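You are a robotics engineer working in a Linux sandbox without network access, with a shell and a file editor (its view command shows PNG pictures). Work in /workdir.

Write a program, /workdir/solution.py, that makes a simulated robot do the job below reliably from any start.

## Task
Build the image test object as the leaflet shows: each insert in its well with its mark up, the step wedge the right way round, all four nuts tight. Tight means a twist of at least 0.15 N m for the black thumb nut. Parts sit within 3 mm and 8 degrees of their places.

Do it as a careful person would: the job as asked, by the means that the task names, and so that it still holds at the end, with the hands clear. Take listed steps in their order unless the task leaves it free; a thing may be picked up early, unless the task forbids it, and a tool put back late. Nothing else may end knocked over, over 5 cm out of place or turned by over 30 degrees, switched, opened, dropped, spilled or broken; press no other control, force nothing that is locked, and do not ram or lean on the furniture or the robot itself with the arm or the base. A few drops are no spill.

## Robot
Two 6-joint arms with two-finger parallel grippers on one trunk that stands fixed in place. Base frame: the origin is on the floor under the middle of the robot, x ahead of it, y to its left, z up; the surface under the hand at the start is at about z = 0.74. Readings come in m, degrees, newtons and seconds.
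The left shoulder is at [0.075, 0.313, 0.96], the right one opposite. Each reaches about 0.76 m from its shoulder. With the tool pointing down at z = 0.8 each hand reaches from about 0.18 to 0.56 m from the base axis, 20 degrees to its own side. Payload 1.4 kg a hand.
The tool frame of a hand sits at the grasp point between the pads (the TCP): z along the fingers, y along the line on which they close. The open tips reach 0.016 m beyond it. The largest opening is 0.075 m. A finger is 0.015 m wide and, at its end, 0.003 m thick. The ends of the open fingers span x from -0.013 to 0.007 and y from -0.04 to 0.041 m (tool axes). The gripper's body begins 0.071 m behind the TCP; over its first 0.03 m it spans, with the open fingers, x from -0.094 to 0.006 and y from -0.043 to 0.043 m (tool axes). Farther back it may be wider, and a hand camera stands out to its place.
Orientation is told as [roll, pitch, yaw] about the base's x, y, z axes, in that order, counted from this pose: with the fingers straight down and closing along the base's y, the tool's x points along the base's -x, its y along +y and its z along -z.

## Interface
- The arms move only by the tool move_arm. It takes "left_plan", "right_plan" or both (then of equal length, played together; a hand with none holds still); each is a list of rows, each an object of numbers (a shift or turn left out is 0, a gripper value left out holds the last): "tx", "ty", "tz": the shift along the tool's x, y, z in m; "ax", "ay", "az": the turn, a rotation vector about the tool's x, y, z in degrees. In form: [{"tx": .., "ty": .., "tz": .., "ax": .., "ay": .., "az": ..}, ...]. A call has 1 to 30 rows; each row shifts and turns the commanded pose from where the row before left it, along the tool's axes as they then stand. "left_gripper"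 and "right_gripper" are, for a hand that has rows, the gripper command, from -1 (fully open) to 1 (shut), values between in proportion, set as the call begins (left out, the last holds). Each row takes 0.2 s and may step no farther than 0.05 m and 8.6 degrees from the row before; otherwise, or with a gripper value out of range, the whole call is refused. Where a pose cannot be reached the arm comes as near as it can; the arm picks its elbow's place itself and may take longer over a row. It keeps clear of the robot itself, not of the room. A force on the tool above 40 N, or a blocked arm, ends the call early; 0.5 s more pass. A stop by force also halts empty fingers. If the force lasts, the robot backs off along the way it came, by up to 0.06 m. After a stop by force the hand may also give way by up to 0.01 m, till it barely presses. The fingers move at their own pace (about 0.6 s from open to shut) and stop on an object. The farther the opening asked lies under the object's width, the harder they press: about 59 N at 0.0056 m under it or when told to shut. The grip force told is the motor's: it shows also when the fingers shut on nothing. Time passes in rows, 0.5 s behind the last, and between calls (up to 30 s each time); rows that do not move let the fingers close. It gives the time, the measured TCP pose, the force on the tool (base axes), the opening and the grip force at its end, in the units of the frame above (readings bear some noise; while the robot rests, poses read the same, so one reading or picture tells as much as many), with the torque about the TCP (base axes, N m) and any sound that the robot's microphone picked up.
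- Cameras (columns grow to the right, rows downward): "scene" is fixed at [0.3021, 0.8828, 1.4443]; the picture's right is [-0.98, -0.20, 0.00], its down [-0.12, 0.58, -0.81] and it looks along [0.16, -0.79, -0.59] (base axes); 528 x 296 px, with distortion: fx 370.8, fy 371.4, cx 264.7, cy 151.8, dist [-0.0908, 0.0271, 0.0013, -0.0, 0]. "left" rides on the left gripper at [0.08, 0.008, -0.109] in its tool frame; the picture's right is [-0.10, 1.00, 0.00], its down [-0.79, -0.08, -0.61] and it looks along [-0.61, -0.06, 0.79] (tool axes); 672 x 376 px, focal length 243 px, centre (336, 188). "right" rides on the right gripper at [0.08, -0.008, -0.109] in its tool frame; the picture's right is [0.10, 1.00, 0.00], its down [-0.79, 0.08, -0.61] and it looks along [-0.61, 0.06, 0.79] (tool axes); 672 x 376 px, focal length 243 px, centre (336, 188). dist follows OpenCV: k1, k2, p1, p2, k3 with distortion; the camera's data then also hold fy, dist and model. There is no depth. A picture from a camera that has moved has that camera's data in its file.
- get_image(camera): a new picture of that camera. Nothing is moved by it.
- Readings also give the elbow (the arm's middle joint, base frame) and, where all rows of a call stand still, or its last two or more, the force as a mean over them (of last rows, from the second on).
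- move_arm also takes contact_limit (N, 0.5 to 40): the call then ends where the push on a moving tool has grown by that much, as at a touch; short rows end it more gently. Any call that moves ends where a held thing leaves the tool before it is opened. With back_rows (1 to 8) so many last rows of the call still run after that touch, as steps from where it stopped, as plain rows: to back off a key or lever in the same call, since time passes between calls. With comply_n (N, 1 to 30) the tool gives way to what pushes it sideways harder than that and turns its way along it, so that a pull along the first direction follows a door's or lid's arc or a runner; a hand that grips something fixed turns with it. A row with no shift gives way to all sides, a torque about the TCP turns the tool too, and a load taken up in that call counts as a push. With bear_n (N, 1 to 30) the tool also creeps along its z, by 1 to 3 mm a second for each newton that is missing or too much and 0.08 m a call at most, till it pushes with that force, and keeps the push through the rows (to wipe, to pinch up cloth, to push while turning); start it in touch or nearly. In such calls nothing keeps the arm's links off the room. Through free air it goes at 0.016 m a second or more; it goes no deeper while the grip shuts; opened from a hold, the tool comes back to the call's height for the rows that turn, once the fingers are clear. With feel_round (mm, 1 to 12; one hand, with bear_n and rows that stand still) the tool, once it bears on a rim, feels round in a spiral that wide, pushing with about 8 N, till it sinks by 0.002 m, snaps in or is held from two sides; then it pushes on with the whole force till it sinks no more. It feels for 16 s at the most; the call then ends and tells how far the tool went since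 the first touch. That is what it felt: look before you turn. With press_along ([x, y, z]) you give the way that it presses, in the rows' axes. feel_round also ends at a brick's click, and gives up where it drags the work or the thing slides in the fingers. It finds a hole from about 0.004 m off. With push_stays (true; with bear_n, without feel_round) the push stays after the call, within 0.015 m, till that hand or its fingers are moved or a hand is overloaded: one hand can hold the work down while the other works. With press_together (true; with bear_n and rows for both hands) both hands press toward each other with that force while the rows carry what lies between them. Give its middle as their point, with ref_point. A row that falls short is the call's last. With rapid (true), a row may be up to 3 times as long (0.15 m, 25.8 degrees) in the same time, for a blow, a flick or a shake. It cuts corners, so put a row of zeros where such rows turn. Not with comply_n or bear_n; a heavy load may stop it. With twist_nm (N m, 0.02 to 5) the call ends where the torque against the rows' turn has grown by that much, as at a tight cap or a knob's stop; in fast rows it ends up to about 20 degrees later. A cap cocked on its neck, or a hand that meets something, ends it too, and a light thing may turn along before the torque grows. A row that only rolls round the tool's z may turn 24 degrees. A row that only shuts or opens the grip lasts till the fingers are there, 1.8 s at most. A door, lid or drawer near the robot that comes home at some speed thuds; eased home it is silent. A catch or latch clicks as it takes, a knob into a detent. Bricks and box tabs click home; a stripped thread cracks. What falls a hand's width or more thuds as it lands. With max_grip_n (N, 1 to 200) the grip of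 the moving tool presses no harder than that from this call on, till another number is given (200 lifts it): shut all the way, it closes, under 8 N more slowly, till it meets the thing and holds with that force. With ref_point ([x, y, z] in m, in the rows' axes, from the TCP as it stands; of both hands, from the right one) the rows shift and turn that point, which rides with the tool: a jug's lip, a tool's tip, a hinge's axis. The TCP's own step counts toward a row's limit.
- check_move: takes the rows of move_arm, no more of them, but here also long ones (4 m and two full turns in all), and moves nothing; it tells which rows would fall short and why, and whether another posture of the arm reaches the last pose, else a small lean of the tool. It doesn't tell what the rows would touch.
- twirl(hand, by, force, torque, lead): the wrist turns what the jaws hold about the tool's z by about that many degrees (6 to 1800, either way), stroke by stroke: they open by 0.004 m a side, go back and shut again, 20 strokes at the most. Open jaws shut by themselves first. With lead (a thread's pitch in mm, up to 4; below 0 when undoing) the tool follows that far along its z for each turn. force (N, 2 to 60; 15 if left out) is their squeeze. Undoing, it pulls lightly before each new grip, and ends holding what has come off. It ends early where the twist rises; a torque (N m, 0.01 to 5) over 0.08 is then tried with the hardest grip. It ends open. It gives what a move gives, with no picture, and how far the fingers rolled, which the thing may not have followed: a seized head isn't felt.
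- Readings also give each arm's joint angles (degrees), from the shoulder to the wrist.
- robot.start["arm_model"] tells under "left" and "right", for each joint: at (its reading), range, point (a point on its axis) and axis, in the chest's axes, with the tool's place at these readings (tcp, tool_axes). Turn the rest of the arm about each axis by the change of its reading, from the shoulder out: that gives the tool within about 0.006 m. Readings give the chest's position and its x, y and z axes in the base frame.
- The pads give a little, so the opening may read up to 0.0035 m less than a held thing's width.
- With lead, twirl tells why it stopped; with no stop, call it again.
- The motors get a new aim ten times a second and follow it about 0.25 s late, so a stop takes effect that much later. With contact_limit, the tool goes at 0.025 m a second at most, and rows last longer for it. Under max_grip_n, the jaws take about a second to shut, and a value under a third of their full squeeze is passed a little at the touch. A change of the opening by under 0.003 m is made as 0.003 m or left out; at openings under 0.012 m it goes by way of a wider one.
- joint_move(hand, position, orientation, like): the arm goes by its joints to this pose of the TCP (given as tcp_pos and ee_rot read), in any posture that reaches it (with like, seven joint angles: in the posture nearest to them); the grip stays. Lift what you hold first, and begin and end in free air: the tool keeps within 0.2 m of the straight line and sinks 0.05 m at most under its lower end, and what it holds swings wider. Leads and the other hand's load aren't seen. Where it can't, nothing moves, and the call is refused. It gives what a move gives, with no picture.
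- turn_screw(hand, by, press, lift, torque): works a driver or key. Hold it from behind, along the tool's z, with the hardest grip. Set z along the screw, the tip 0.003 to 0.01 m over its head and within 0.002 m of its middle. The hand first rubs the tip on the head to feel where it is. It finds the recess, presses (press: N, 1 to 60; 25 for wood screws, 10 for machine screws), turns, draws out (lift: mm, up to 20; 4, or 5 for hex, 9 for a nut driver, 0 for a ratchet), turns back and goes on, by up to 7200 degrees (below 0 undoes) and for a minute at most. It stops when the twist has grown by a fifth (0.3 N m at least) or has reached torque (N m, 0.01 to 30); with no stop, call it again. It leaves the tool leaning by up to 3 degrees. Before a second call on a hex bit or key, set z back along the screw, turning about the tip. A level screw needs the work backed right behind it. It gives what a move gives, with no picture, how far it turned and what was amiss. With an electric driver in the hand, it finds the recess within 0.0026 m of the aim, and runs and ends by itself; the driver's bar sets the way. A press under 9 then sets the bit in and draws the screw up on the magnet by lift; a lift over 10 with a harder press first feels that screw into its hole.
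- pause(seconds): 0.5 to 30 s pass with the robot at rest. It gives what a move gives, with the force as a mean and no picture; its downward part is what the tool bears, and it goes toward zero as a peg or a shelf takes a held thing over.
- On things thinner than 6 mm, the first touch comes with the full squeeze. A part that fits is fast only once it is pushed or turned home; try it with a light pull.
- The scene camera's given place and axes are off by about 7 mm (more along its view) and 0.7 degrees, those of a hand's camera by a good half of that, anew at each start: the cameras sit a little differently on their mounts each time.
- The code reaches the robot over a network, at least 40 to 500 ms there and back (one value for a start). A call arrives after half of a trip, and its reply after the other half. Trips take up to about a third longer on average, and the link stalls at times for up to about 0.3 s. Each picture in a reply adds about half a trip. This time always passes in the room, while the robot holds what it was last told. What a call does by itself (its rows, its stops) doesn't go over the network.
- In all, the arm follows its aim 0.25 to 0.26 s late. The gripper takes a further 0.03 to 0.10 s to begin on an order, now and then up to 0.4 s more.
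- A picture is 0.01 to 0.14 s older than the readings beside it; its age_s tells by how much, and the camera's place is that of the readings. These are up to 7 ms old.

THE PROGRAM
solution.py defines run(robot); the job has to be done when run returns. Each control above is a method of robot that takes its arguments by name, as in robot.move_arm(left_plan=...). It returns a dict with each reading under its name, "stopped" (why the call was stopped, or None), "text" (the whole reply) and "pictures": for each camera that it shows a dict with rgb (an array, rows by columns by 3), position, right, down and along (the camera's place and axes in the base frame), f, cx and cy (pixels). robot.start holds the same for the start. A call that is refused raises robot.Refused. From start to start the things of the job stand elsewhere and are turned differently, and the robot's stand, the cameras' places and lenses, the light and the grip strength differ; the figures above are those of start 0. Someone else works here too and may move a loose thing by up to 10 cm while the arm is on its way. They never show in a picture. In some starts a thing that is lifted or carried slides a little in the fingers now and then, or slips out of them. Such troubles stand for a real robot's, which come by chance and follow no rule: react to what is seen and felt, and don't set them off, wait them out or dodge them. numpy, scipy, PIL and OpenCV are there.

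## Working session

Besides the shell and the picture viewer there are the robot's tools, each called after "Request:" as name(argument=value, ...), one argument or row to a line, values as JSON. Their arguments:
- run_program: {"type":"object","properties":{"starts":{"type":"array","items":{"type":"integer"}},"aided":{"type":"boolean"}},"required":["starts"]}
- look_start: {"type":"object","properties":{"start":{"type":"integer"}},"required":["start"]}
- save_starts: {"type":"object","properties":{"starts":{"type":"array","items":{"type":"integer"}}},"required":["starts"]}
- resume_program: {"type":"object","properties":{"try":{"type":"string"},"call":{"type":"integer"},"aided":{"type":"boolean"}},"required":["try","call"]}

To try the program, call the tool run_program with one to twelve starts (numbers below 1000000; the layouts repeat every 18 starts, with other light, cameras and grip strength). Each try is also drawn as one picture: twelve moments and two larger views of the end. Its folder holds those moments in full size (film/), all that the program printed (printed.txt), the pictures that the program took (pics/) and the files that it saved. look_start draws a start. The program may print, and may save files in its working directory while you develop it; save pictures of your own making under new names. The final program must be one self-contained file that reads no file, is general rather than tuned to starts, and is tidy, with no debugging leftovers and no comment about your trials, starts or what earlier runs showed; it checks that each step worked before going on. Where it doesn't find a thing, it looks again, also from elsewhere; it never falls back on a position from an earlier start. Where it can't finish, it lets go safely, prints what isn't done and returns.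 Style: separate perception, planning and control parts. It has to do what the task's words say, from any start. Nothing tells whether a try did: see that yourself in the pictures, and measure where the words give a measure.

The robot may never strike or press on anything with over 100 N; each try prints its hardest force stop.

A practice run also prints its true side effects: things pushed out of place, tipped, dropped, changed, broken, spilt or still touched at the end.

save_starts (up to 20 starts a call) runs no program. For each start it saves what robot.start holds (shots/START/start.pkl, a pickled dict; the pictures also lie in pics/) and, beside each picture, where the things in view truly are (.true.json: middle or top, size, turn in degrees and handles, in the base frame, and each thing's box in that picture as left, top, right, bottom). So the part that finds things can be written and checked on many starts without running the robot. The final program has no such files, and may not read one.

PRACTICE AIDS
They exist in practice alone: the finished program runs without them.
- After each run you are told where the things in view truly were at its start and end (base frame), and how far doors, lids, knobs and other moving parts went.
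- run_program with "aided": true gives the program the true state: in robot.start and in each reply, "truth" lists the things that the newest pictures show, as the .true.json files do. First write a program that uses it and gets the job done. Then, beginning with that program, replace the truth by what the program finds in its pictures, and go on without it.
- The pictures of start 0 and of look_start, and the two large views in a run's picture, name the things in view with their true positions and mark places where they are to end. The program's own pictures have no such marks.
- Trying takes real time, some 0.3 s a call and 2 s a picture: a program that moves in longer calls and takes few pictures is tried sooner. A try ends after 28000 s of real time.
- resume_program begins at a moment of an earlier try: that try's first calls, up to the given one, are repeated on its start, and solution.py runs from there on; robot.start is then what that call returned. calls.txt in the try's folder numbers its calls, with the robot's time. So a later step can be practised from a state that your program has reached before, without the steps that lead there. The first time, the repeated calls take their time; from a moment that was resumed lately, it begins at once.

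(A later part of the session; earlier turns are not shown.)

```bash
cd /workdir; cat src/head.txt src/a_geom* src/b_* src/c_*
```

```text
"""Builds the image test object as its leaflet shows.

Both arms calibrate themselves on the pink plate and map the table with their hand cameras. One of
them slides the plate within reach. Then the parts go on in the leaflet's order: nine inserts, the
step wedge, four spacers, the cover, four thumb nuts and the plug. Each part is looked at before it
is taken, in the fingers, and in its seat; a part that has moved, slipped or fallen is sought anew.

The file has three parts after the geometry that they share: perception, planning and control.
"""

import contextlib
import copy
import functools
import itertools
import math

import cv2
import numpy as np
from scipy.linalg import block_diag
from scipy.optimize import least_squares
from scipy.spatial.distance import cdist

# ----------------------------------------------------------------------------
# Geometry and kinematics (metres, degrees, 4x4 poses)
# ----------------------------------------------------------------------------

UP = np.array([0.0, 0.0, 1.0])
TOOL_DOWN = np.diag([-1.0, 1.0, -1.0])
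JOINTS = [0, 1, 3, 4, 5, 6]


def turn(vector):
    """Rotation matrix of a rotation vector in degrees."""
    return cv2.Rodrigues(np.radians(np.asarray(vector, float)))[0]


def turn_of(matrix):
    """Rotation vector, in degrees, of a rotation matrix."""
    skew = 0.5 * np.array([matrix[2, 1] - matrix[1, 2], matrix[0, 2] - matrix[2, 0],
                           matrix[1, 0] - matrix[0, 1]])
    sine, cosine = np.linalg.norm(skew), 0.5 * (np.trace(matrix) - 1)
    if cosine < -0.9:
        return np.degrees(cv2.Rodrigues(np.ascontiguousarray(matrix))[0].ravel())
    return np.degrees(skew * (math.atan2(sine, cosine) / sine if sine > 1e-9 else 1.0))


def pose(position=(0, 0, 0), rotation=None):
    out = np.eye(4)
    out[:3, 3] = position
    if rotation is not None:
        out[:3, :3] = rotation
    return out


def flat_pose(x, y, z, yaw):
    return pose((x, y, z), turn((0, 0, yaw)))


def tool_pose(position, yaw=0.0, tilt=0.0):
    """Fingers down, camera looking along yaw, finger tips swung forward by tilt."""
    return pose(position, turn((0, 0, yaw)) @ turn((0, -tilt, 0)) @ TOOL_DOWN)


def lying_pose(position, yaw, x_up=False):
    """A frame whose z lies level and points along yaw."""
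    return spun(pose(position, turn((0, 0, yaw)) @ turn((0, 90, 0))), 180 * x_up)


def overturned(frame):
    return frame @ pose(rotation=turn((180, 0, 0)))


def levelled(frame, height):
    return flat_pose(*frame[:2, 3], height, yaw_of(frame))


def spun(frame, angle):
    """The frame turned about its own z."""
    return frame @ flat_pose(0, 0, 0, angle)


def inverse(frame):
    return pose(-frame[:3, :3].T @ frame[:3, 3], frame[:3, :3].T)


def apply(frame, points):
    return np.asarray(points, float) @ frame[:3, :3].T + frame[:3, 3]


def shifted(frame, shift):
    return pose(frame[:3, 3] + shift, frame[:3, :3])


def nudged(frame, step):
    """The frame shifted by step[:3] and turned about its own origin by step[3:]."""
    return pose(frame[:3, 3] + step[:3], turn(step[3:6]) @ frame[:3, :3])


def difference(goal, frame):
    """The step that nudges frame onto goal."""
    return np.r_[goal[:3, 3] - frame[:3, 3], turn_of(goal[:3, :3] @ frame[:3, :3].T)]


def yaw_of(frame):
    return math.degrees(math.atan2(frame[1, 0], frame[0, 0]))


def lean_of(frame):
    return math.degrees(math.acos(np.clip(frame[2, 2], -1, 1)))


def apart(one, other):
    """The distance between two frames, seen from above."""
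    return np.linalg.norm(one[:2, 3] - other[:2, 3])


def bearing(vector):
    return math.degrees(math.atan2(vector[1], vector[0]))


def heading(yaw):
    return np.array([math.cos(math.radians(yaw)), math.sin(math.radians(yaw)), 0.0])


def wrap(angle, period=360.0):
    return (angle + period / 2) % period - period / 2


def unit(vector):
    return vector / np.maximum(np.linalg.norm(vector, axis=-1, keepdims=True), 1e-12)


def orthonormal(matrix):
    left, _, right = np.linalg.svd(matrix)
    return left @ right


def box(*axes):
    return np.array(list(itertools.product(*axes)))


def filled(corners, spacing=0.007):
    """Points all through a solid whose eight corners are in the order that box gives."""
    points = corners.reshape(2, 2, 2, 3)
    for axis in range(3):
        first, last = np.moveaxis(points, axis, 0)
        count = math.ceil(np.linalg.norm(last - first, axis=-1).max() / spacing) + 1
        points = np.linspace(first, last, count, axis=axis)
    return points.reshape(-1, 3)


class Chain:
    """The arm as its motors read it."""

    def __init__(self, start, hand):
        model = start["arm_model"][hand]
        chest = pose(start["chest position"], orthonormal(np.array(start["chest axes"]).T))
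        self.zero = np.array(model["at"])[JOINTS]
        self.limits = np.array(model["range"])[JOINTS]
        self.points = apply(chest, np.array(model["point"])[JOINTS])
        self.axes = unit(np.array(model["axis"])[JOINTS]) @ chest[:3, :3].T
        self.tool = chest @ pose(model["tcp"], orthonormal(np.array(model["tool_axes"]).T))
        self.twists = np.zeros((6, 4, 4))
        for twist, axis, point in zip(self.twists, self.axes, self.points):
            twist[:3, :3] = np.cross(np.eye(3), axis)
            twist[:3, 3] = np.cross(point, axis)
        self.twists2 = self.twists @ self.twists

    def links(self, joints):
        angles = np.radians(joints - self.zero)[:, None, None]
        frames = np.eye(4) + np.sin(angles) * self.twists + (1 - np.cos(angles)) * self.twists2
        for i in range(1, 6):
            frames[i] = frames[i - 1] @ frames[i]
        return frames

    def forward(self, joints):
        return self.links(joints)[5] @ self.tool

    def jacobian(self, joints):
        """Tool pose and its shift (m) and turn (degrees) for a degree of each joint."""
        frames = self.links(joints)
        tool = frames[5] @ self.tool
        axes = np.einsum("ijk,ik->ij", frames[:, :3, :3], self.axes)
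        points = np.einsum("ijk,ik->ij", frames[:, :3, :3], self.points) + frames[:, :3, 3]
        levers = np.radians(tool[:3, 3] - points)
        shifts = axes[:, [1, 2, 0]] * levers[:, [2, 0, 1]] - axes[:, [2, 0, 1]] * levers[:, [1, 2, 0]]
        return tool, np.vstack([shifts.T, axes.T])

    def solve(self, goal, seed):
        """Joint angles for a tool pose, near the seed; None where there are none."""
        weights = np.array([200.0, 200, 200, 1, 1, 1])
        joints = np.array(seed, float)
        for _ in range(16):
            tool, jacobian = self.jacobian(joints)
            error = difference(goal, tool) * weights
            if np.abs(error).max() < 1e-3:
                return joints
            jacobian = jacobian * weights[:, None]
            step = np.linalg.solve(jacobian.T @ jacobian + 1e-4 * np.eye(6), jacobian.T @ error)
            joints += step * min(1.0, 20 / np.abs(step).max())
            joints[2] = max(joints[2], 15.0)
        return None
from a_geom import *
# ----------------------------------------------------------------------------
# Perception: pictures, and fitting known shapes to their edges
# ----------------------------------------------------------------------------

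GAMMA = 2.6
FAINT = 0.04
EDGE_BIAS = 0.15
WHITE, BLACK, ANY = np.full(3, 1 / 3), np.full(3, -1 / 3), np.zeros(3)


class View:
    """A picture in linear light, with the pose of its camera."""

    def __init__(self, picture, camera, gains=(1, 1, 1)):
        linear = (picture["rgb"].astype(np.float32) / 255) ** GAMMA * np.float32(gains)
        self.image = cv2.GaussianBlur(linear, (0, 0), 0.7)
        self.camera = camera
        self.focal = picture["f"]
        self.centre = np.array([picture["cx"], picture["cy"]]) - 0.5
        self.hidden = np.zeros(linear.shape[:2], np.uint8)

    @property
    def eye(self):
        return self.camera[:3, 3]

    def project(self, points):
        local = (points - self.eye) @ self.camera[:3, :3]
        return local[..., :2] / np.maximum(local[..., 2:], 1e-3) * self.focal + self.centre

    def rays(self, pixels):
        flat = (np.asarray(pixels, float) - self.centre) / self.focal
        return np.concatenate([flat, np.ones(flat.shape[:-1] + (1,))], -1) @ self.camera[:3, :3].T

    def on_level(self, pixels, height):
        rays = self.rays(pixels)
        return self.eye + rays * ((height - self.eye[2]) / np.minimum(rays[..., 2:], -1e-3))

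    def without(self, solids, margin):
        """The same view with convex solids, each given by its corners, counted as hiding it."""
        mask = np.zeros_like(self.hidden)
        for corners in solids:
            corners = corners[(corners - self.eye) @ self.camera[:3, 2] > 0.02]
            if len(corners) > 2:
                hull = cv2.convexHull(np.round(self.project(corners)).astype(np.int32))
                cv2.fillConvexPoly(mask, hull, 1)
        view = copy.copy(self)
        view.hidden = self.hidden | cv2.dilate(mask, np.ones((2 * margin + 1,) * 2, np.uint8))
        return view

    def from_above(self, grid):
        """Colours at a grid of points; not a number where they are out of sight."""
        pixels = self.project(grid)
        colours = sample(self.image, pixels)
        colours[sample(self.hidden, pixels, 1) > 0] = np.nan
        return colours


def level_grid(centre, half, cell, height):
    steps = np.arange(-round(half / cell), round(half / cell) + 1) * cell
    x, y = np.meshgrid(steps + centre[0], steps + centre[1])
    return np.dstack([x, y, np.full_like(x, height)])


def sample(image, pixels, outside=np.nan):
    grid = pixels.reshape(-1, pixels.shape[-2], 2).astype(np.float32)
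    values = cv2.remap(image, grid, None, cv2.INTER_LINEAR, borderMode=cv2.BORDER_CONSTANT,
                       borderValue=(outside,) * 4)
    return values.reshape(pixels.shape[:-1] + image.shape[2:])


def edges(points, along, outward, colour):
    """Rows of edge points: place, direction, outward side, and the colour that drops outward.

    A colour of zeros stands for a change of any kind.
    """
    return np.hstack(np.broadcast_arrays(np.atleast_2d(points), along, outward, colour))


def spokes(count):
    angles = (np.arange(count) + 0.5) * 2 * math.pi / count
    return np.c_[np.cos(angles), np.sin(angles), np.zeros(count)]


def circle_edges(centre, radius, colour, count=32):
    out = spokes(count)
    return edges(np.array(centre) + radius * out, np.cross(UP, out), out, colour)


def line_edges(start, end, outward, colour, spacing=0.003):
    start, end = np.array(start, float), np.array(end, float)
    count = max(1, round(np.linalg.norm(end - start) / spacing))
    steps = (np.arange(count)[:, None] + 0.5) / count
    return edges(start + steps * (end - start), unit(end - start), outward, colour)


def rectangle_edges(centre, half_x, half_y, colour, spacing=0.004):
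    rows = []
    for sign in (1, -1):
        for out, along in (((sign * half_x, 0, 0), (0, half_y - 0.002, 0)),
                           ((0, sign * half_y, 0), (half_x - 0.002, 0, 0))):
            middle = np.add(centre, out)
            rows.append(line_edges(middle - along, middle + along, unit(np.array(out)), colour,
                                   spacing))
    return np.vstack(rows)


def cylinder_edges(eye, radius, bottom, top, fillet, colour, count=40):
    """The outline of an upright cylinder with rounded rims, as seen from eye."""
    out, rows = spokes(count), []
    facing = out @ eye > radius
    for height, side in ((bottom + fillet, -1), (top - fillet, 1)):
        rim = circle_edges(height * UP, radius - fillet, colour, count)
        rise = eye[2] - height
        rim[:, :3] += fillet * unit(out * rise - np.outer(out @ eye - radius, UP)) * np.sign(rise)
        rows.append(rim[facing == (side * rise < 0)])
    distance = math.hypot(*eye[:2])
    for sign in (1, -1) if distance > 1.2 * radius else ():
        out = heading(bearing(eye) + sign * math.degrees(math.acos(radius / distance)))
        rows.append(line_edges(radius * out + bottom * UP, radius * out + top * UP, out, colour, 0.002))
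    return np.vstack(rows)


def crossing(eye, points, radius, bottom, top):
    """Whether the lines from eye through some points meet an upright cylinder."""
    sight = eye - points
    slope = sight[:, :2] / (sight[:, 2:] + 1e-9)
    rise = -(points[:, :2] * slope).sum(1) / (np.square(slope).sum(1) + 1e-9)
    rise = np.clip(rise, bottom - points[:, 2], top - points[:, 2])
    return np.linalg.norm(points[:, :2] + slope * rise[:, None], axis=1) < radius


class EdgeMatch:
    """Where the edges of a shape at a given pose are found in one view."""

    def __init__(self, view, shape, frame, reach):
        rows = shape(apply(inverse(frame), view.eye))
        points = apply(frame, rows[:, :3])
        pixels = view.project(points)
        keep = sample(view.hidden, pixels[None], 1)[0] == 0
        keep &= (points - view.eye) @ view.camera[:3, 2] > 0.03
        self.view, self.share = view, keep.mean()
        rows, points, pixels = rows[keep], points[keep], pixels[keep]
        self.local, self.normals, self.found = rows[:, :3], pixels, pixels
        self.strength = np.zeros(len(rows))
        if not len(rows):
            return
        along = view.project(points + 1e-4 * rows[:, 3:6] @ frame[:3, :3].T) - pixels
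        out = view.project(points + 1e-4 * rows[:, 6:9] @ frame[:3, :3].T) - pixels
        normals = unit(along[:, ::-1] * (1, -1))
        normals *= np.where((normals * out).sum(1) < 0, -1, 1)[:, None]
        offsets = np.arange(-reach - 1, reach + 1.01, 0.5)
        profiles = sample(view.image, pixels[:, None] + offsets[:, None] * normals[:, None])
        drops = np.nan_to_num(profiles[:, :-2] - profiles[:, 2:])
        colours = rows[:, 9:12]
        drops = np.where(colours.any(1)[:, None], np.einsum("nsc,nc->ns", drops, colours),
                         np.linalg.norm(drops, axis=2) / math.sqrt(3))
        offsets = offsets[1:-1]
        best = 1 + np.argmax((drops * np.exp(-0.5 * (offsets / reach) ** 2))[:, 1:-1], 1)
        index = np.arange(len(rows))
        before, peak, after = (drops[index, best + k] for k in (-1, 0, 1))
        bend = np.minimum(before - 2 * peak + after, -1e-9)
        shift = offsets[best] + np.clip(0.25 * (before - after) / bend, -0.5, 0.5)
        level = np.nan_to_num(profiles[index, best + 1].mean(1), nan=1.0)
        valid = (peak >= before) & (peak >= after) & np.isfinite(profiles).all((1, 2))
        self.strength = np.where(valid, peak / (level + 0.01), 0)
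        self.normals, self.found = normals, pixels + shift[:, None] * normals

    def misses(self, frame):
        """Distances in pixels from the found edges, and their slopes for a nudge of the frame."""
        view = self.view
        points = apply(frame, self.local)
        local = (points - view.eye) @ view.camera[:3, :3]
        flat = local[:, :2] / local[:, 2:]
        misses = ((flat * view.focal + view.centre - self.found) * self.normals).sum(1)
        slope = np.c_[self.normals, -(self.normals * flat).sum(1)] * view.focal / local[:, 2:]
        slope = slope @ view.camera[:3, :3].T
        return misses, np.c_[slope, np.radians(np.cross(points - frame[:3, 3], slope))]


class Fit:
    """The pose of a shape that best explains its edges in some views.

    spread holds the standard deviations of the guess (three shifts, three turns), in the axes
    of `axes`. support counts the edge points that agree with the result, and quality is their
    share of all that should show. All edges may seem shifted outward alike, by about EDGE_BIAS px.
    """

    def __init__(self, views, shape, guess, spread, reaches=(6, 4, 2.5, 2), start=None, axes=np.eye(3)):
        basis = np.kron(np.eye(2), axes)
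        prior = block_diag(basis @ np.diag(1 / np.square(spread)) @ basis.T, EDGE_BIAS ** -2)
        self.pose = guess if start is None else start
        for reach in reaches:
            matches = [EdgeMatch(view, shape, self.pose, reach) for view in views]
            trust = np.clip(np.concatenate([m.strength for m in matches]) / FAINT - 0.5, 0, 1)
            for scale in (0.5 * reach, 0.3 * reach, 0.2 * reach, 0.2 * reach):
                misses, slopes = map(np.concatenate, zip(*(m.misses(self.pose) for m in matches)))
                slopes = np.c_[slopes, np.ones(len(slopes))]
                weights = trust / (1 + (misses / scale) ** 2) / (0.3 + 0.1 * reach) ** 2
                information = slopes.T @ (slopes * weights[:, None]) + prior
                pull = prior[:, :6] @ difference(guess, self.pose) - slopes.T @ (weights * misses)
                self.pose = nudged(self.pose, np.linalg.solve(information, pull))
        self.matches, self.misses = matches, misses
        self.agree = trust * (np.abs(misses) < 0.8)
        self.support = self.agree.sum()
        self.quality = self.support / max(len(misses), 1)
        self.deviation = np.sqrt(np.diag(np.linalg.inv(information)))[:6]
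from b_edges import *
# ----------------------------------------------------------------------------
# Perception: the pink plate (+x toward its slot, +y away from its chest wall side)
# ----------------------------------------------------------------------------

TABLE = 0.74
PLATE_TOP = 0.76
PLATE_HALF = np.array([0.1, 0.0675])
PLATE_CORNERS = box(*np.outer(PLATE_HALF, (-1, 1)), (0,))
WELL_RADIUS, WELL_DEPTH = 0.0115, 0.01
WELLS = {(column, row): (-0.016 + 0.038 * column, 0.038 * row) for column in (-1, 0, 1) for row in (-1, 0, 1)}
SLOT, SLOT_HALF = (0.05925, 0.0), (0.00875, 0.03675)
STUDS = [(-0.086, -0.054), (0.086, 0.054), (-0.086, 0.054), (0.086, -0.054)]
STUD_RADIUS, STUD_HEIGHT = 0.003, 0.031
TABLE_COLOUR = np.array([0.72, 1.3, 0.98])
WORK_CENTRE = np.array([0.45, 0.0, PLATE_TOP])
PINK = (1, -0.3, 0)


def plate_shift(one, other):
    """How far the corners of the plate move between two poses."""
    return np.linalg.norm(apply(one, PLATE_CORNERS) - apply(other, PLATE_CORNERS), axis=1).max()


def colour_gains(view):
    """White balance that gives the bare table its usual colour."""
    colours = view.from_above(level_grid(WORK_CENTRE - (0.1, 0, 0), 0.2, 0.005, TABLE))
    colours = colours[np.isfinite(colours).all(2)] + 1e-3
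    shares = colours / colours.mean(1, keepdims=True)
    greenness = shares[:, 1] - shares[:, 0]
    return np.float32(TABLE_COLOUR / np.median(shares[greenness >= np.percentile(greenness, 60)], 0))


def plate_shape(seats):
    """Edges of the plate's face and of the tops of the parts in these seats, where nothing hides them."""
    hollows = np.vstack([circle_edges((*well, 0), WELL_RADIUS, PINK, 24) for well in WELLS.values()]
                        + [rectangle_edges((*SLOT, 0), *SLOT_HALF, PINK)])
    hollows[:, 6:9] *= -1
    rows = np.vstack([hollows, rectangle_edges((0, 0, 0), *PLATE_HALF, PINK)]
                     + [seat.kind.top + np.r_[seat.frame[:3, 3], np.zeros(9)] for seat in seats])
    posts = np.array([(x, y, STUD_RADIUS, STUD_HEIGHT) for x, y in STUDS]
                     + [post for seat in seats for post in seat.kind.posts(seat.frame)])
    offset, rise = posts[:, :2] - rows[:, None, :2], posts[:, 3] - rows[:, 2:3]

    def shape(eye):
        sight = eye - rows[:, :3]
        slope = (sight[:, :2] / sight[:, 2:])[:, None]
        height = np.clip((offset * slope).sum(2) / (np.square(slope).sum(2) + 1e-9), 0, rise)
        gaps = np.linalg.norm(offset - slope * height[..., None], axis=2) - posts[:, 2]
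        return rows[((gaps > 0.0015) | (rise < 0.002)).all(1)]
    return shape


def plate_template(cell, yaw, scale):
    x, y, _ = np.moveaxis(level_grid((0, 0), 0.135, cell, 0) @ turn((0, 0, yaw)) / scale, 2, 0)
    beyond = np.maximum(np.abs(x) - PLATE_HALF[0], np.abs(y) - PLATE_HALF[1])
    template = np.select([beyond < 0, beyond < 0.014], [1.0, -1.0])
    for well in WELLS.values():
        template[np.hypot(x - well[0], y - well[1]) < WELL_RADIUS] = -2
    template[(np.abs(x - SLOT[0]) < SLOT_HALF[0]) & (np.abs(y) < SLOT_HALF[1])] = -2
    return np.float32(template / scale)


def guesses_by_colour(view, centre, distance):
    """The likeliest poses of the bare plate within some distance of centre. The view's pose may be rough."""
    cell = 0.003
    grid = level_grid(centre, distance + 0.135, cell, PLATE_TOP)
    red, green, blue = np.moveaxis(view.from_above(grid), 2, 0)
    pink = np.nan_to_num(np.tanh(((red - green) / (red + green + 0.01) - 0.07) / 0.06))
    pink[blue < 0.2 * red] = -1
    found = []
    for yaw, scale in itertools.product(range(0, 360, 6), (0.9, 1.0, 1.1)):
        template = plate_template(cell, yaw, scale)
        _, score, _, (column, row) = cv2.minMaxLoc(cv2.matchTemplate(pink, template, cv2.TM_CCORR))
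        middle = grid[row + len(template) // 2, column + len(template) // 2]
        found.append((score, flat_pose(*(view.eye + (middle - view.eye) / scale), yaw)))
    guesses = [guess for _, guess in sorted(found, key=lambda entry: -entry[0])[:4]]
    return guesses + [spun(guesses[0], 180)]


def edge_slants(colours):
    """For each cell a complex number: near 1 in size on an edge, with twice the angle of the edge's normal."""
    north, east = np.gradient(np.log(colours + 0.01), axis=(0, 1))
    slants = np.nan_to_num(((east + 1j * north) ** 2).sum(2))
    return slants / (np.abs(slants) + 0.02)


def guesses_by_edges(view, seats, plate, distance):
    """The likeliest poses of the plate within some distance of where it lay, also where the cover dims its colour."""
    cell, margin = 0.003, 42
    rows = plate_shape(seats)(UP)[::2]
    layers = {z: edge_slants(view.from_above(level_grid(plate[:3, 3], distance + margin * cell, cell, PLATE_TOP + z)))
              for z in set(rows[:, 2])}
    size, found = len(layers[0]) - 2 * margin, []
    for yaw in yaw_of(plate) + np.arange(-75, 76, 3):
        corners = np.round(rows[:, :3] @ turn((0, 0, yaw)).T / cell).astype(int) + margin
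        slants = np.complex64((rows[:, 6:9] @ turn((0, 0, yaw)).T @ (1, -1j, 0)) ** 2)
        votes = sum(slant * layers[z][y:y + size, x:x + size]
                    for (x, y, _), z, slant in zip(corners, rows[:, 2], slants))
        _, score, _, place = cv2.minMaxLoc(np.float32(votes.real))
        found.append((score, flat_pose(*(plate[:2, 3] + cell * (np.array(place) - size // 2)), PLATE_TOP, yaw)))
    return [guess for _, guess in sorted(found, key=lambda entry: -entry[0])[:6]]


def fit_plate(view, seats, guesses, spread, least):
    """The best fit of the plate from some guesses; None if fewer than so many edge points show."""
    shape = plate_shape(seats)
    best = max((Fit([view], shape, guess, spread, (9, 7, 5, 4, 3, 2.5, 2, 2)) for guess in guesses),
               key=lambda fit: fit.support)
    return best if best.support > least and best.quality > 0.47 else None
```

```bash
cd /workdir; cat src/d_parts.py
```

```text
from c_plate import *
# ----------------------------------------------------------------------------
# Perception: the kinds of loose part
# ----------------------------------------------------------------------------

TRAY_FLOOR = 0.744
CELL = 0.0015
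GREY_HUE, TABLE_HUE = (0.32, 0.355, 0.325), TABLE_COLOUR / 3


def likeness(colours, hue, tolerance):
    """How like a hue some colours are, whatever their brightness; 0 where out of sight."""
    shares = (colours + 5e-4) / (colours + 5e-4).sum(-1, keepdims=True)
    return np.nan_to_num(np.exp(-(np.linalg.norm(shares - np.float32(hue), axis=-1) / tolerance) ** 4))


def prominence(light):
    """The logarithm of each cell's brightness over that of its surroundings."""
    levels = 40 * np.log(np.nan_to_num(light, nan=0.15) / 0.002 + 1)
    return (levels - cv2.medianBlur(np.uint8(np.minimum(levels, 255)), 41)) / 40


def disc(size):
    return cv2.getStructuringElement(cv2.MORPH_ELLIPSE, (size, size))


def whiteness(colours):
    return likeness(colours, GREY_HUE, 0.09) * np.clip(prominence(colours.min(2)) / 0.8, 0, 1)


def blackness(colours):
    """Dark spots, without thin lines such as the shadow of a rim."""
    dark = likeness(colours, GREY_HUE, 0.18) * np.clip(-prominence(colours.max(2)) / 1.3, 0, 1)
    return cv2.morphologyEx(dark, cv2.MORPH_OPEN, disc(11))


def peaks(score, least, most=14):
    """Cells whose score is the highest of their neighbourhood, best first."""
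    rows, columns = np.nonzero((score == cv2.dilate(score, np.ones((15, 15), np.uint8))) & (score > least))
    return sorted(zip(rows, columns), key=lambda cell: -score[cell])[:most]


def bars(evidence, least):
    """Cells and yaws at which a bar of the step wedge's size stands out from its surroundings."""
    yaws, scores = range(0, 180, 10), []
    for yaw in yaws:
        x, y, _ = np.moveaxis(np.abs(level_grid((0, 0), 0.048, CELL, 0) @ turn((0, 0, yaw))), 2, 0)
        bar = (x < 0.008) & (y < 0.036)
        rim = (x < 0.016) & (y < 0.046) & ~bar
        scores.append(cv2.filter2D(evidence, -1, np.float32(bar / bar.sum() - rim / rim.sum())))
    return [(cell, yaws[np.argmax([score[cell] for score in scores])]) for cell in peaks(np.max(scores, 0), least, 4)]


def ring_edges(centre, outer, inner, count):
    hole = circle_edges(centre, inner, BLACK, round(count * inner / outer) + 4)
    return np.vstack([circle_edges(centre, outer, WHITE, count), hole])


def floor_height(view, point):
    """The height of the tray or the table near a point, by the colour around it."""
    around = view.from_above((point * (1, 1, 0) + TRAY_FLOOR * UP + 0.024 * spokes(24))[None])
    grey, green = (likeness(around, hue, 0.06).sum() for hue in (GREY_HUE, TABLE_HUE))
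    return TRAY_FLOOR if grey >= green else TABLE


class Kind:
    """What all kinds share. A part's frame is at half its height, with z up as it stands.

    symmetry is the turn after which it looks the same (0: any), width what the fingers span,
    grip how far over its foot they end, sway how far it may tip between them, balance how far
    along its y its weight lies, and top holds the edges that show once it is seated.
    A fit must be better than decoy to tell the part from its empty seat.
    """

    symmetry, weight, balance, neck, sway, hue, reversible = 0, 0.0, 0.0, 0.0, 2.0, GREY_HUE, False
    top, decoy = np.zeros((0, 12)), 0.45

    def __init__(self, name, width, height, grip):
        self.name, self.width, self.height, self.grip = name, width, height, grip

    @property
    def span(self):
        """How far the part reaches from its middle."""
        return np.linalg.norm(self.corners[:, :2], axis=1).max()

    def across(self, grasp):
        """What the fingers span with the tool at a pose in the part's frame."""
        return self.height if abs(grasp[2, 1]) > 0.7 else self.width

    def resting(self, frame, floor):
        return shifted(frame, UP * (floor - apply(frame, self.corners)[:, 2].min()))

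    def settled(self, frame):
        """The pose into which the part rocks when it is let go."""
        if abs(frame[2, 2]) < 0.7:
            return lying_pose(frame[:3, 3], bearing(frame[:3, 2]), frame[2, 0] > 0)
        upright = flat_pose(*frame[:3, 3], yaw_of(frame))
        return upright if frame[2, 2] > 0 or self.reversible else overturned(upright)

    def takes(self, yaws):
        """Whether a hand at these yaws to the part can take it."""
        return np.ones(len(yaws), bool)

    def holds(self, frame, ways):
        """Frames by which a hand takes the fallen part in so many ways round, the first with the top end
        ahead of the camera, and how far below them the fingers end."""
        yaws = range(0, 360, 18) if lean_of(frame) > 135 else bearing(frame[:3, 2]) + np.arange(0, 360, 360 // ways)
        depth = min(0.007, np.ptp(apply(frame, self.corners)[:, 2]) / 2 - 0.003)
        return [flat_pose(*frame[:3, 3], yaw) for yaw in yaws], depth

    def posts(self, frame):
        """Upright cylinders (x, y, radius, top) that hide what the part hides."""
        return []

    def with_mark(self, view, frame):
        """The frame turned to where the part's mark points."""
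        return frame

    def doubtful(self, view, frame):
        """Whether a view speaks against a pose although it fits the part's outline."""
        return False

    def turned_like(self, frame, other):
        """The frame, turned as near to the other as the part's symmetry allows."""
        angle = yaw_of(inverse(frame) @ other) * (max(lean_of(frame), lean_of(other)) < 45)
        return spun(frame, angle - (wrap(angle, self.symmetry) if self.symmetry else 0))

    def rivals(self, frame):
        """Poses that one view alone may confuse with this one."""
        return []

    def slips(self, frame):
        """Poses far from this one in which the same fingers would still hold the part."""
        return []

    def lodgings(self, depth):
        """Poses, from that of its seat, in which the part may stay on its way in."""
        return [pose(rise * UP) for rise in np.arange(0, depth + 0.002, 0.004)]


class Round(Kind):
    """A cylinder, perhaps with a bore. contrast is how it differs from the ground."""

    def __init__(self, name, radius, height, grip, hue, contrast, bore=0.0, fillet=0.0006):
        super().__init__(name, 2 * radius, height, grip)
        self.radius, self.hue, self.contrast, self.bore, self.fillet = radius, hue, np.array(contrast), bore, fillet
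        self.white = hue == GREY_HUE and self.contrast.sum() > 0
        self.corners = np.vstack([radius * spokes(12) + end * UP * height / 2 for end in (-1, 1)])
        self.bulk = self.corners

    def outline(self, eye):
        half = self.height / 2
        return cylinder_edges(eye, self.radius, -half, half, self.fillet, ANY if self.white else self.contrast)

    def shape(self, eye, up):
        half, rows = self.height / 2, [self.outline(eye)]
        if abs(eye[2]) - half > 0.25 * np.linalg.norm(eye):
            face = (0, 0, math.copysign(half, eye[2]))
            if eye[2] > 0 and len(self.top):
                rows = [rows[0][rows[0][:, 2] < half - self.fillet], self.top]
            if self.white:
                rows.append(circle_edges(face, self.radius, ANY, 24)[spokes(24) @ eye > self.radius])
            if self.bore:
                rows.append(circle_edges(face, self.bore, BLACK, 12))
        return np.vstack(rows)

    def patches(self, eye, up):
        """Points of the surface that face the eye, and their hues."""
        around, sight = spokes(24), unit(eye)
        side = [self.radius * out + UP * (self.neck / 2 + (self.height - self.neck) * share)
                for out in around[around @ sight > 0.35] for share in (-0.25, 0, 0.25)]
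        end = [0.6 * self.radius * out + UP * math.copysign(self.height / 2, eye[2])
               for out in around if abs(sight[2]) > 0.35]
        end_hue = GREY_HUE if len(self.top) and eye[2] > 0 else self.hue
        return np.array(side + end), np.array([self.hue] * len(side) + [end_hue] * len(end))

    def blocks(self, frame):
        """The room that the part takes, as rows of x, y, yaw, half sizes, rounding and top."""
        axis, top = frame[:3, 2], apply(frame, self.corners)[:, 2].max()
        return [(*frame[:2, 3], bearing(axis), self.height / 2 * math.hypot(*axis[:2]), 0, self.radius, top)]

    @property
    def reversible(self):
        return not (self.neck or len(self.top))

    def rivals(self, frame):
        return [frame, overturned(frame)] if 25 < lean_of(frame) < 155 and not self.reversible else []

    def posts(self, frame):
        return [(*frame[:2, 3], self.radius, frame[2, 3] + self.height / 2)]

    def guesses(self, view, centre, distance, deck):
        """For each spot that looks like this kind: poses that stand, that have fallen, and that lean on something."""
        rise = self.height * (0.4 if len(self.top) else 0.8)
        grid = level_grid(centre, distance, CELL, (deck or TRAY_FLOOR) + rise)
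        colours = view.from_above(grid)
        evidence = (whiteness(colours) if self.white else blackness(colours) if self.hue == GREY_HUE
                    else likeness(colours, self.hue, 0.19))
        for cell in peaks(cv2.GaussianBlur(evidence, (0, 0), 0.7 * self.radius / CELL), 0.13):
            pixel = view.project(grid[cell])
            floor = deck or floor_height(view, view.on_level(pixel, TRAY_FLOOR + 0.008))
            spot = view.on_level(pixel, floor + rise) * (1, 1, 0)
            away = 0.005 * unit((spot - view.eye) * (1, 1, 0))
            standing = [pose(spot + k * away + UP * (floor + self.height / 2)) for k in (0, 1, -1, 2, -2)]
            middle = view.on_level(pixel, floor + self.radius)
            fallen = [lying_pose(middle, yaw) for yaw in range(0, 180 if self.reversible else 360, 30)]
            leaning = [frame @ pose(rotation=turn((0, tip, 0))) @ pose(shift * UP)
                       for frame in fallen for tip, shift in box((-60, -30, 30, 60), (0, 0.005))]
            yield standing, fallen + ([] if self.reversible else [overturned(frame) for frame in standing]), leaning


class Nut(Round):
    """A thumb nut: a wide head on a thin neck."""

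    neck, neck_radius = 0.005, 0.007

    def outline(self, eye):
        half = self.height / 2
        head, neck = (self.radius, self.neck - half, half), (self.neck_radius, -half, self.neck - half)
        outlines = [cylinder_edges(eye, *head, self.fillet, BLACK), cylinder_edges(eye, *neck, self.fillet, BLACK, 24)]
        return np.vstack([rows[~crossing(eye, rows[:, :3], *other)] for rows, other in zip(outlines, (neck, head))])

    def doubtful(self, view, frame):
        """Seen at a slant, the dark bore shows either in the head's upper face or a neck's height above it."""
        slant = math.degrees(math.acos(unit(view.eye - frame[:3, 3])[2]))
        face = apply(frame, UP * self.neck / 2) + UP * (self.height - self.neck) / 2
        bores = face + np.vstack([0.001 * spokes(8), 0.0022 * spokes(8)]) + np.outer((0, self.neck), UP)[:, None]
        low, high = np.log(sample(view.image, view.project(bores), 0).sum(2) + 1e-3).mean(1)
        neck_up = high - low < 0.01 * (slant - 10)
        return slant > 15 and abs(frame[2, 2]) > 0.95 and neck_up == (frame[2, 2] > 0)


class Insert(Round):
    """An insert. The dark mark on its white label repeats so many times a turn, first at mark_yaw."""

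    def __init__(self, name, hue, contrast, repeats=0, mark_yaw=0):
        super().__init__(name, 0.011, 0.028, 0.014, hue, contrast, fillet=0.0012)
        self.repeats, self.mark_yaw, self.symmetry = repeats, mark_yaw, repeats and 360 // repeats
        self.top = circle_edges((0, 0, self.height / 2 - 0.0007), 0.0083, -self.contrast, 24)

    def with_mark(self, view, frame):
        if not self.repeats:
            return frame
        label = level_grid((0, 0), 0.0075, 0.0003, self.height / 2)
        light = sample(view.image, view.project(apply(frame, label)), 0).sum(2) + 1e-6
        ink = 1 - light / cv2.morphologyEx(light, cv2.MORPH_CLOSE, disc(15))
        spots = label @ (1, 1j, 0)
        wave = ink * np.exp(1j * self.repeats * np.angle(spots) - ((np.abs(spots) - 0.0045) / 0.0018) ** 2)
        return spun(frame, np.degrees(np.angle(wave.sum())) / self.repeats - self.mark_yaw)


class Wedge(Kind):
    """The step wedge, with its high end toward its +y. Its upright faces mirror the ground and hardly show."""

    symmetry, weight, balance, sway, decoy, length = 360, 0.6, 0.004, 4.0, 0.7, 0.072
    treads = [(0.0144 * (step - 2), 0.002 + 0.003 * step) for step in range(5)]
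    corners = box((-0.008, 0.008), (-0.036, 0.036), (-0.014, 0.014)) - np.outer([0, 1, 0, 0] * 2, 0.012 * UP)
    bulk = filled(corners)
    top = np.vstack([line_edges((side * 0.008, y - 0.006, z), (side * 0.008, y + 0.006, z), (side, 0, 0), ANY, 0.002)
                     for (y, z), side in itertools.product(treads, (1, -1))])
    sole = np.vstack([rectangle_edges((0, 0, -0.014), 0.007, 0.035, ANY, 0.002)]
                     + [line_edges((-0.006, y, -0.014), (0.006, y, -0.014), (0, np.sign(y), 0), ANY, 0.001)
                        for y in (-0.035, 0.035)])

    def across(self, grasp):
        return (self.width, self.length, 0.0245)[np.abs(grasp[:3, 1]).argmax()]

    def takes(self, yaws):
        return yaws % 180 == 90

    def holds(self, frame, ways):
        """The hand is square to its length, and takes it near enough to its sole to meet the low end."""
        along = frame[:3, 1] * math.copysign(1, -frame[2, 0])
        ahead = unit(np.cross(along, UP))
        first = pose(apply(frame, -0.005 * UP), np.c_[ahead, along, np.cross(ahead, along)])
        return [spun(first, yaw) for yaw in range(0, 360, 360 // max(ways, 2 * (lean_of(frame) > 160)))], 0.005

    def doubtful(self, view, frame):
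        """Seen at a grazing angle, a face's outline fits anything."""
        sight = unit(apply(inverse(frame), view.eye))
        return (self.faces(sight, frame[2, :3]) @ sight).max() < 0.55

    def rivals(self, frame):
        if abs(wrap(lean_of(frame), 90)) > 20 or lean_of(frame) > 135:
            return []
        ways = [frame] if lean_of(frame) < 45 else [frame, overturned(frame @ pose(-0.006 * UP))]
        return [spun(way, flip) @ pose((0, 0.0144 * steps, 0))
                for way in ways for flip in (0, 180) for steps in range(-2, 3)]

    def slips(self, frame):
        return [frame @ pose((0, end * shift, 0)) for end in (1, -1) for shift in (0.007, 0.014, 0.021, 0.028)]

    def lodgings(self, depth):
        cocked = [pose((0, end * shift, depth / 2), turn((8 * end, 0, 0)))
                  for end in (1, -1) for shift in (0.002, 0.004, 0.006, 0.008)]
        return [spun(way, flip) for way in super().lodgings(depth) + cocked for flip in (0, 180)]

    @staticmethod
    def faces(eye, up):
        """The normals of the one or two long faces that are turned most upward and toward the eye."""
        normals = np.array([UP, -UP, (1, 0, 0), (-1, 0, 0)])
        shown = normals @ (unit(eye) + 1.5 * up)
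        return normals[(shown == shown.max()) | (shown > 0.6 * shown.max()) & (normals @ unit(eye) > 0.35)]

    def shape(self, eye, up):
        return np.vstack([self.flank(0.008 * x) if x else self.steps(eye) if z > 0 else self.sole
                          for x, _, z in self.faces(eye, up)])

    def steps(self, eye):
        """The metal shines, so the edge of a step shows from both ends, now bright and now dark."""
        def across(y, z, side, spacing=np.linalg.norm(eye) / 135):
            return line_edges((-0.006, y, z), (0.006, y, z), (0, side, 0), ANY, spacing)

        rows = [self.top, across(0.036, 0.014, 1)] + [across(y - 0.0072, z - 0.0005, -1) for y, z in self.treads]
        if abs(eye[1]) > 0.05:
            rows.append(across(math.copysign(0.036, eye[1]), -0.014, np.sign(eye[1]), 0.002))
        return np.vstack(rows)

    @functools.lru_cache(maxsize=None)
    def flank(self, x):
        """The outline of one of its stepped sides, and the faint seams between the steps."""
        lines = [((-0.034, -0.013), (0.034, -0.013), -UP, 0.002), ((0.036, -0.012), (0.036, 0.012), (0, 1, 0), 0.0015)]
        for y, z in self.treads:
            lines += [((y - 0.006, z), (y + 0.006, z), UP, 0.002),
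                      ((y - 0.0072, -0.012), (y - 0.0072, z - 0.002), (0, -1, 0), 0.005 if z > 0.003 else 0.0015)]
        return np.vstack([line_edges((x, *start), (x, *end), out, ANY, spacing) for start, end, out, spacing in lines])

    def patches(self, eye, up):
        points = [(0.008 * x, y, side - 0.006) if x else (side, y, top if z > 0 else -0.014)
                  for x, _, z in self.faces(eye, up) for y, top in self.treads for side in (-0.004, 0.004)]
        return np.array(points), np.array([self.hue] * len(points))

    def blocks(self, frame):
        return [(*frame[:2, 3], bearing(frame[:3, 1]), 0.036, 0.008 + 0.006 * abs(frame[2, 0]), 0,
                 apply(frame, self.corners)[:, 2].max())]

    def posts(self, frame):
        return [(x, y, 0.008, z) for x, y, z in apply(frame, [(0, y, z) for y, z in self.treads])]

    def guesses(self, view, centre, distance, deck):
        """For each bar that is brighter or greyer than the ground: poses that stand, that lie, and that lean."""
        grid = level_grid(centre, distance + 0.05, CELL, (deck or TRAY_FLOOR) + 0.022)
        colours = view.from_above(grid)
        for cell, yaw in bars(whiteness(colours) ** 0.5, 0.2) + bars(likeness(colours, GREY_HUE, 0.09), 0.55):
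            floor = deck or floor_height(view, grid[cell])
            high, low = (view.on_level(view.project(grid[cell]), floor + top) - 0.008 * UP for top in (0.022, 0.016))
            ways = yaw + np.array([0, 8, -8, 180, 188, 172])
            standing = [flat_pose(*high, way) for way in ways]
            fallen = [lying_pose(low, way, x_up) @ pose(0.003 * UP) for way in ways for x_up in (False, True)]
            tips = [turn((0, roll, 0)) for roll in range(-120, 121, 30)] + [turn((168, 0, 0)), turn((-168, 0, 0))]
            yield standing, fallen, fallen + [frame @ pose(rotation=tip) for frame in standing for tip in tips]


class Cover(Kind):
    """The clear cover, which shows only by the white rims of its holes and of its collar."""

    symmetry, weight, sheet = 180, 1.9, 0.006
    holes = np.array([(x, y, -0.0035) for x, y in STUDS])
    corners = box(*np.outer(PLATE_HALF, (-1, 1)), (-0.0095, -0.0035))
    bulk = filled(corners, 0.008)
    top = np.vstack([ring_edges(hole, 0.0083, 0.0037, 16) for hole in holes]
                    + [ring_edges((0, 0, 0.0095), 0.018, 0.013, 20)])

    def takes(self, yaws):
        """Only so do the rims of two holes show while it is held."""
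        return np.abs(wrap(yaws - 90, 180)) < 45

    def shape(self, eye, up):
        return self.top

    def patches(self, eye, up):
        points = np.vstack([hole + 0.006 * spokes(6) for hole in self.holes])
        return points, np.array([self.hue] * len(points))

    def blocks(self, frame):
        x, y, z = frame[:3, 3]
        return [(x, y, yaw_of(frame), *PLATE_HALF, 0, z - 0.0035), (x, y, 0, 0, 0, 0.018, z + 0.0095)]

    def posts(self, frame):
        return [(*frame[:2, 3], 0.018, frame[2, 3] + self.height / 2)]

    def pinned(self, view, pixels, levels, rolls):
        """Poses with any two holes on two pixels, each at one of some levels, and rolled about the line between."""
        spots = np.vstack([view.on_level(pixels, level) for level in levels])
        frames = []
        for one, other in itertools.combinations(self.holes[:3], 2):
            first, second = spots[np.argwhere(np.abs(cdist(spots, spots) / np.linalg.norm(other - one) - 1)
                                              < 0.05 / len(levels) ** 0.4).T]
            along = unit(second - first)
            across = unit(np.cross(UP, along))
            axes = np.tile(np.eye(4), (len(along), 1, 1))
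            axes[:, :3] = np.stack([along, across, np.cross(along, across), (first + second) / 2], 2)
            middle = flat_pose(*(one + other) / 2, bearing(other - one))
            frames += [axes @ pose(rotation=turn((roll, 0, 0))) @ inverse(middle) for roll in rolls]
        return np.concatenate(frames)

    def guesses(self, view, centre, distance, deck):
        """Poses, level and tilted, in which the rims of the holes and of the collar fall on white."""
        level = (deck or TRAY_FLOOR) + self.sheet
        grid = level_grid(centre, distance + 0.12, CELL, level)
        evidence = whiteness(view.from_above(grid))
        spots = cv2.GaussianBlur(evidence, (0, 0), 0.006 / CELL) - cv2.GaussianBlur(evidence, (0, 0), 0.012 / CELL)
        pixels = view.project(np.reshape([grid[cell] for cell in peaks(spots, 0.08, 24)], (-1, 3)))

        def shown(image, frames, points):
            placed = points @ frames[:, :3, :3].transpose(0, 2, 1) + frames[:, None, :3, 3]
            cells = np.round((view.on_level(view.project(placed), level) - grid[0, 0]) / CELL).astype(int)
            return image[tuple(np.clip(cells, 0, len(image) - 1).T[1::-1])]

        def likeliest(frames):
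            frames = frames[(frames[:, 2, :3] @ self.corners.T).min(1) + frames[:, 2, 3] > TABLE - 0.008]
            holes = np.minimum(shown(spots, frames, self.holes), 0.15).sum(0)
            rim, bore = (shown(evidence, frames, radius * spokes(8) + UP * self.height / 2).mean(0)
                         for radius in (0.0155, 0.007))
            return list(frames[np.argsort(0.3 * (bore - rim) - holes)[:8]])

        yield (likeliest(self.pinned(view, pixels, *ways))
               for ways in (([level], [0]), (TABLE + np.arange(0.008, 0.1, 0.009), range(-30, 31, 5))))


BLUE = Insert("blue insert", (0.04, 0.21, 0.75), (-0.6, -0.4, 0), repeats=2, mark_yaw=45)
YELLOW = Insert("yellow insert", (0.6, 0.39, 0.01), (0.25, 0.25, -1), repeats=5)
GREEN = Insert("green insert", (0.05, 0.78, 0.17), (-0.5, 0, -0.5))
SPACER = Round("spacer", 0.008, 0.018, 0.006, GREY_HUE, WHITE, bore=0.0034)
NUT = Nut("nut", 0.0122, 0.014, 0.0045, GREY_HUE, BLACK, bore=0.003)
PLUG = Round("red plug", 0.012, 0.022, 0.0135, (0.87, 0.07, 0.06), (0, -0.6, -0.4), fillet=0.002)
WEDGE = Wedge("step wedge", 0.016, 0.028, 0.013)
COVER = Cover("cover", 0.036, 0.019, 0.0085)
KINDS = [BLUE, YELLOW, GREEN, PLUG, COVER, WEDGE, NUT, SPACER]


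class Sighting:
    """A kind of part fitted to a view from a guess, and how well its edges and colours agree.

    Only what lies above a height in the part's frame is taken to show.
    """

    def __init__(self, view, kind, guess, spread, above=-1.0, **options):
        def shape(eye):
            rows = kind.shape(eye, guess[2, :3])
            return rows[rows[:, 2] > above]

        fit = Fit([view], shape, guess, spread, **options)
        self.view, self.kind, self.quality = view, kind, fit.quality
        self.pose = kind.with_mark(view, fit.pose) if lean_of(fit.pose) < 20 else fit.pose
        if kind.reversible and lean_of(fit.pose) > 110:
            self.pose = overturned(fit.pose)
        self.share = fit.matches[0].share
        points, hues = kind.patches(apply(inverse(fit.pose), view.eye), guess[2, :3])
        self.patches = apply(fit.pose, points)
        colours = view.from_above(self.patches[None])[0]
        seen = np.isfinite(colours).all(1) & (points[:, 2] > above)
        tolerance = {WEDGE: 0.1, COVER: 0.1, SPACER: 0.15}.get(kind, 0.22)
        self.colour = likeness(colours[seen], hues[seen], tolerance).sum() / max(seen.sum(), 1)
        self.score = self.colour * (fit.support - 0.5 * (len(fit.misses) - fit.support))
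        self.good = (self.quality > 0.55 and self.colour > 0.7 and self.share > 0.45
                     and not kind.doubtful(view, fit.pose))
        self.range = np.linalg.norm(fit.pose[:3, 3] - view.eye)


def best_sighting(view, kind, guesses, spread, **options):
    sightings = [Sighting(view, kind, guess, spread, **options) for guess in guesses]
    return max(sightings, key=lambda sighting: (sighting.good, sighting.score), default=None)


def detect(view, kind, centre, distance, fallen, deck=None):
    """All good sightings of a kind within about that distance of centre: on the ground, or at a deck's height.

    A part counts as standing unless it fits much better as fallen, and as leaning only if neither fits well.
    """
    lying = [0.006] * 3 + [6] * 3 if kind is COVER else [0.006, 0.006, 0.002, 0.3, 0.3, 20]
    leaning = (0.72, 1) if kind is WEDGE else (0.8 if kind.hue == GREY_HUE else 0.68, 0.87)
    postures = [([0.006, 0.006, 0.002, 0.3, 0.3, 6], 0, 1, 0.85), (lying, 0.68, 1, 0.65),
                ([0.006] * 3 + [15, 15, 20], *leaning, 0)]
    found = []
    for groups in kind.guesses(view, centre, distance, deck):
        best = None
        for (spread, least, steepest, enough), guesses in zip(postures if fallen else postures[:1], groups):
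            other = best_sighting(view, kind, guesses, spread)
            if other and other.good and other.quality > least and abs(other.pose[2, 2]) <= steepest + 1e-6:
                best = other if not best or other.score > 1.25 * best.score else best
            if best and best.quality > enough:
                break
        found += [best] if best else []
    return found
```

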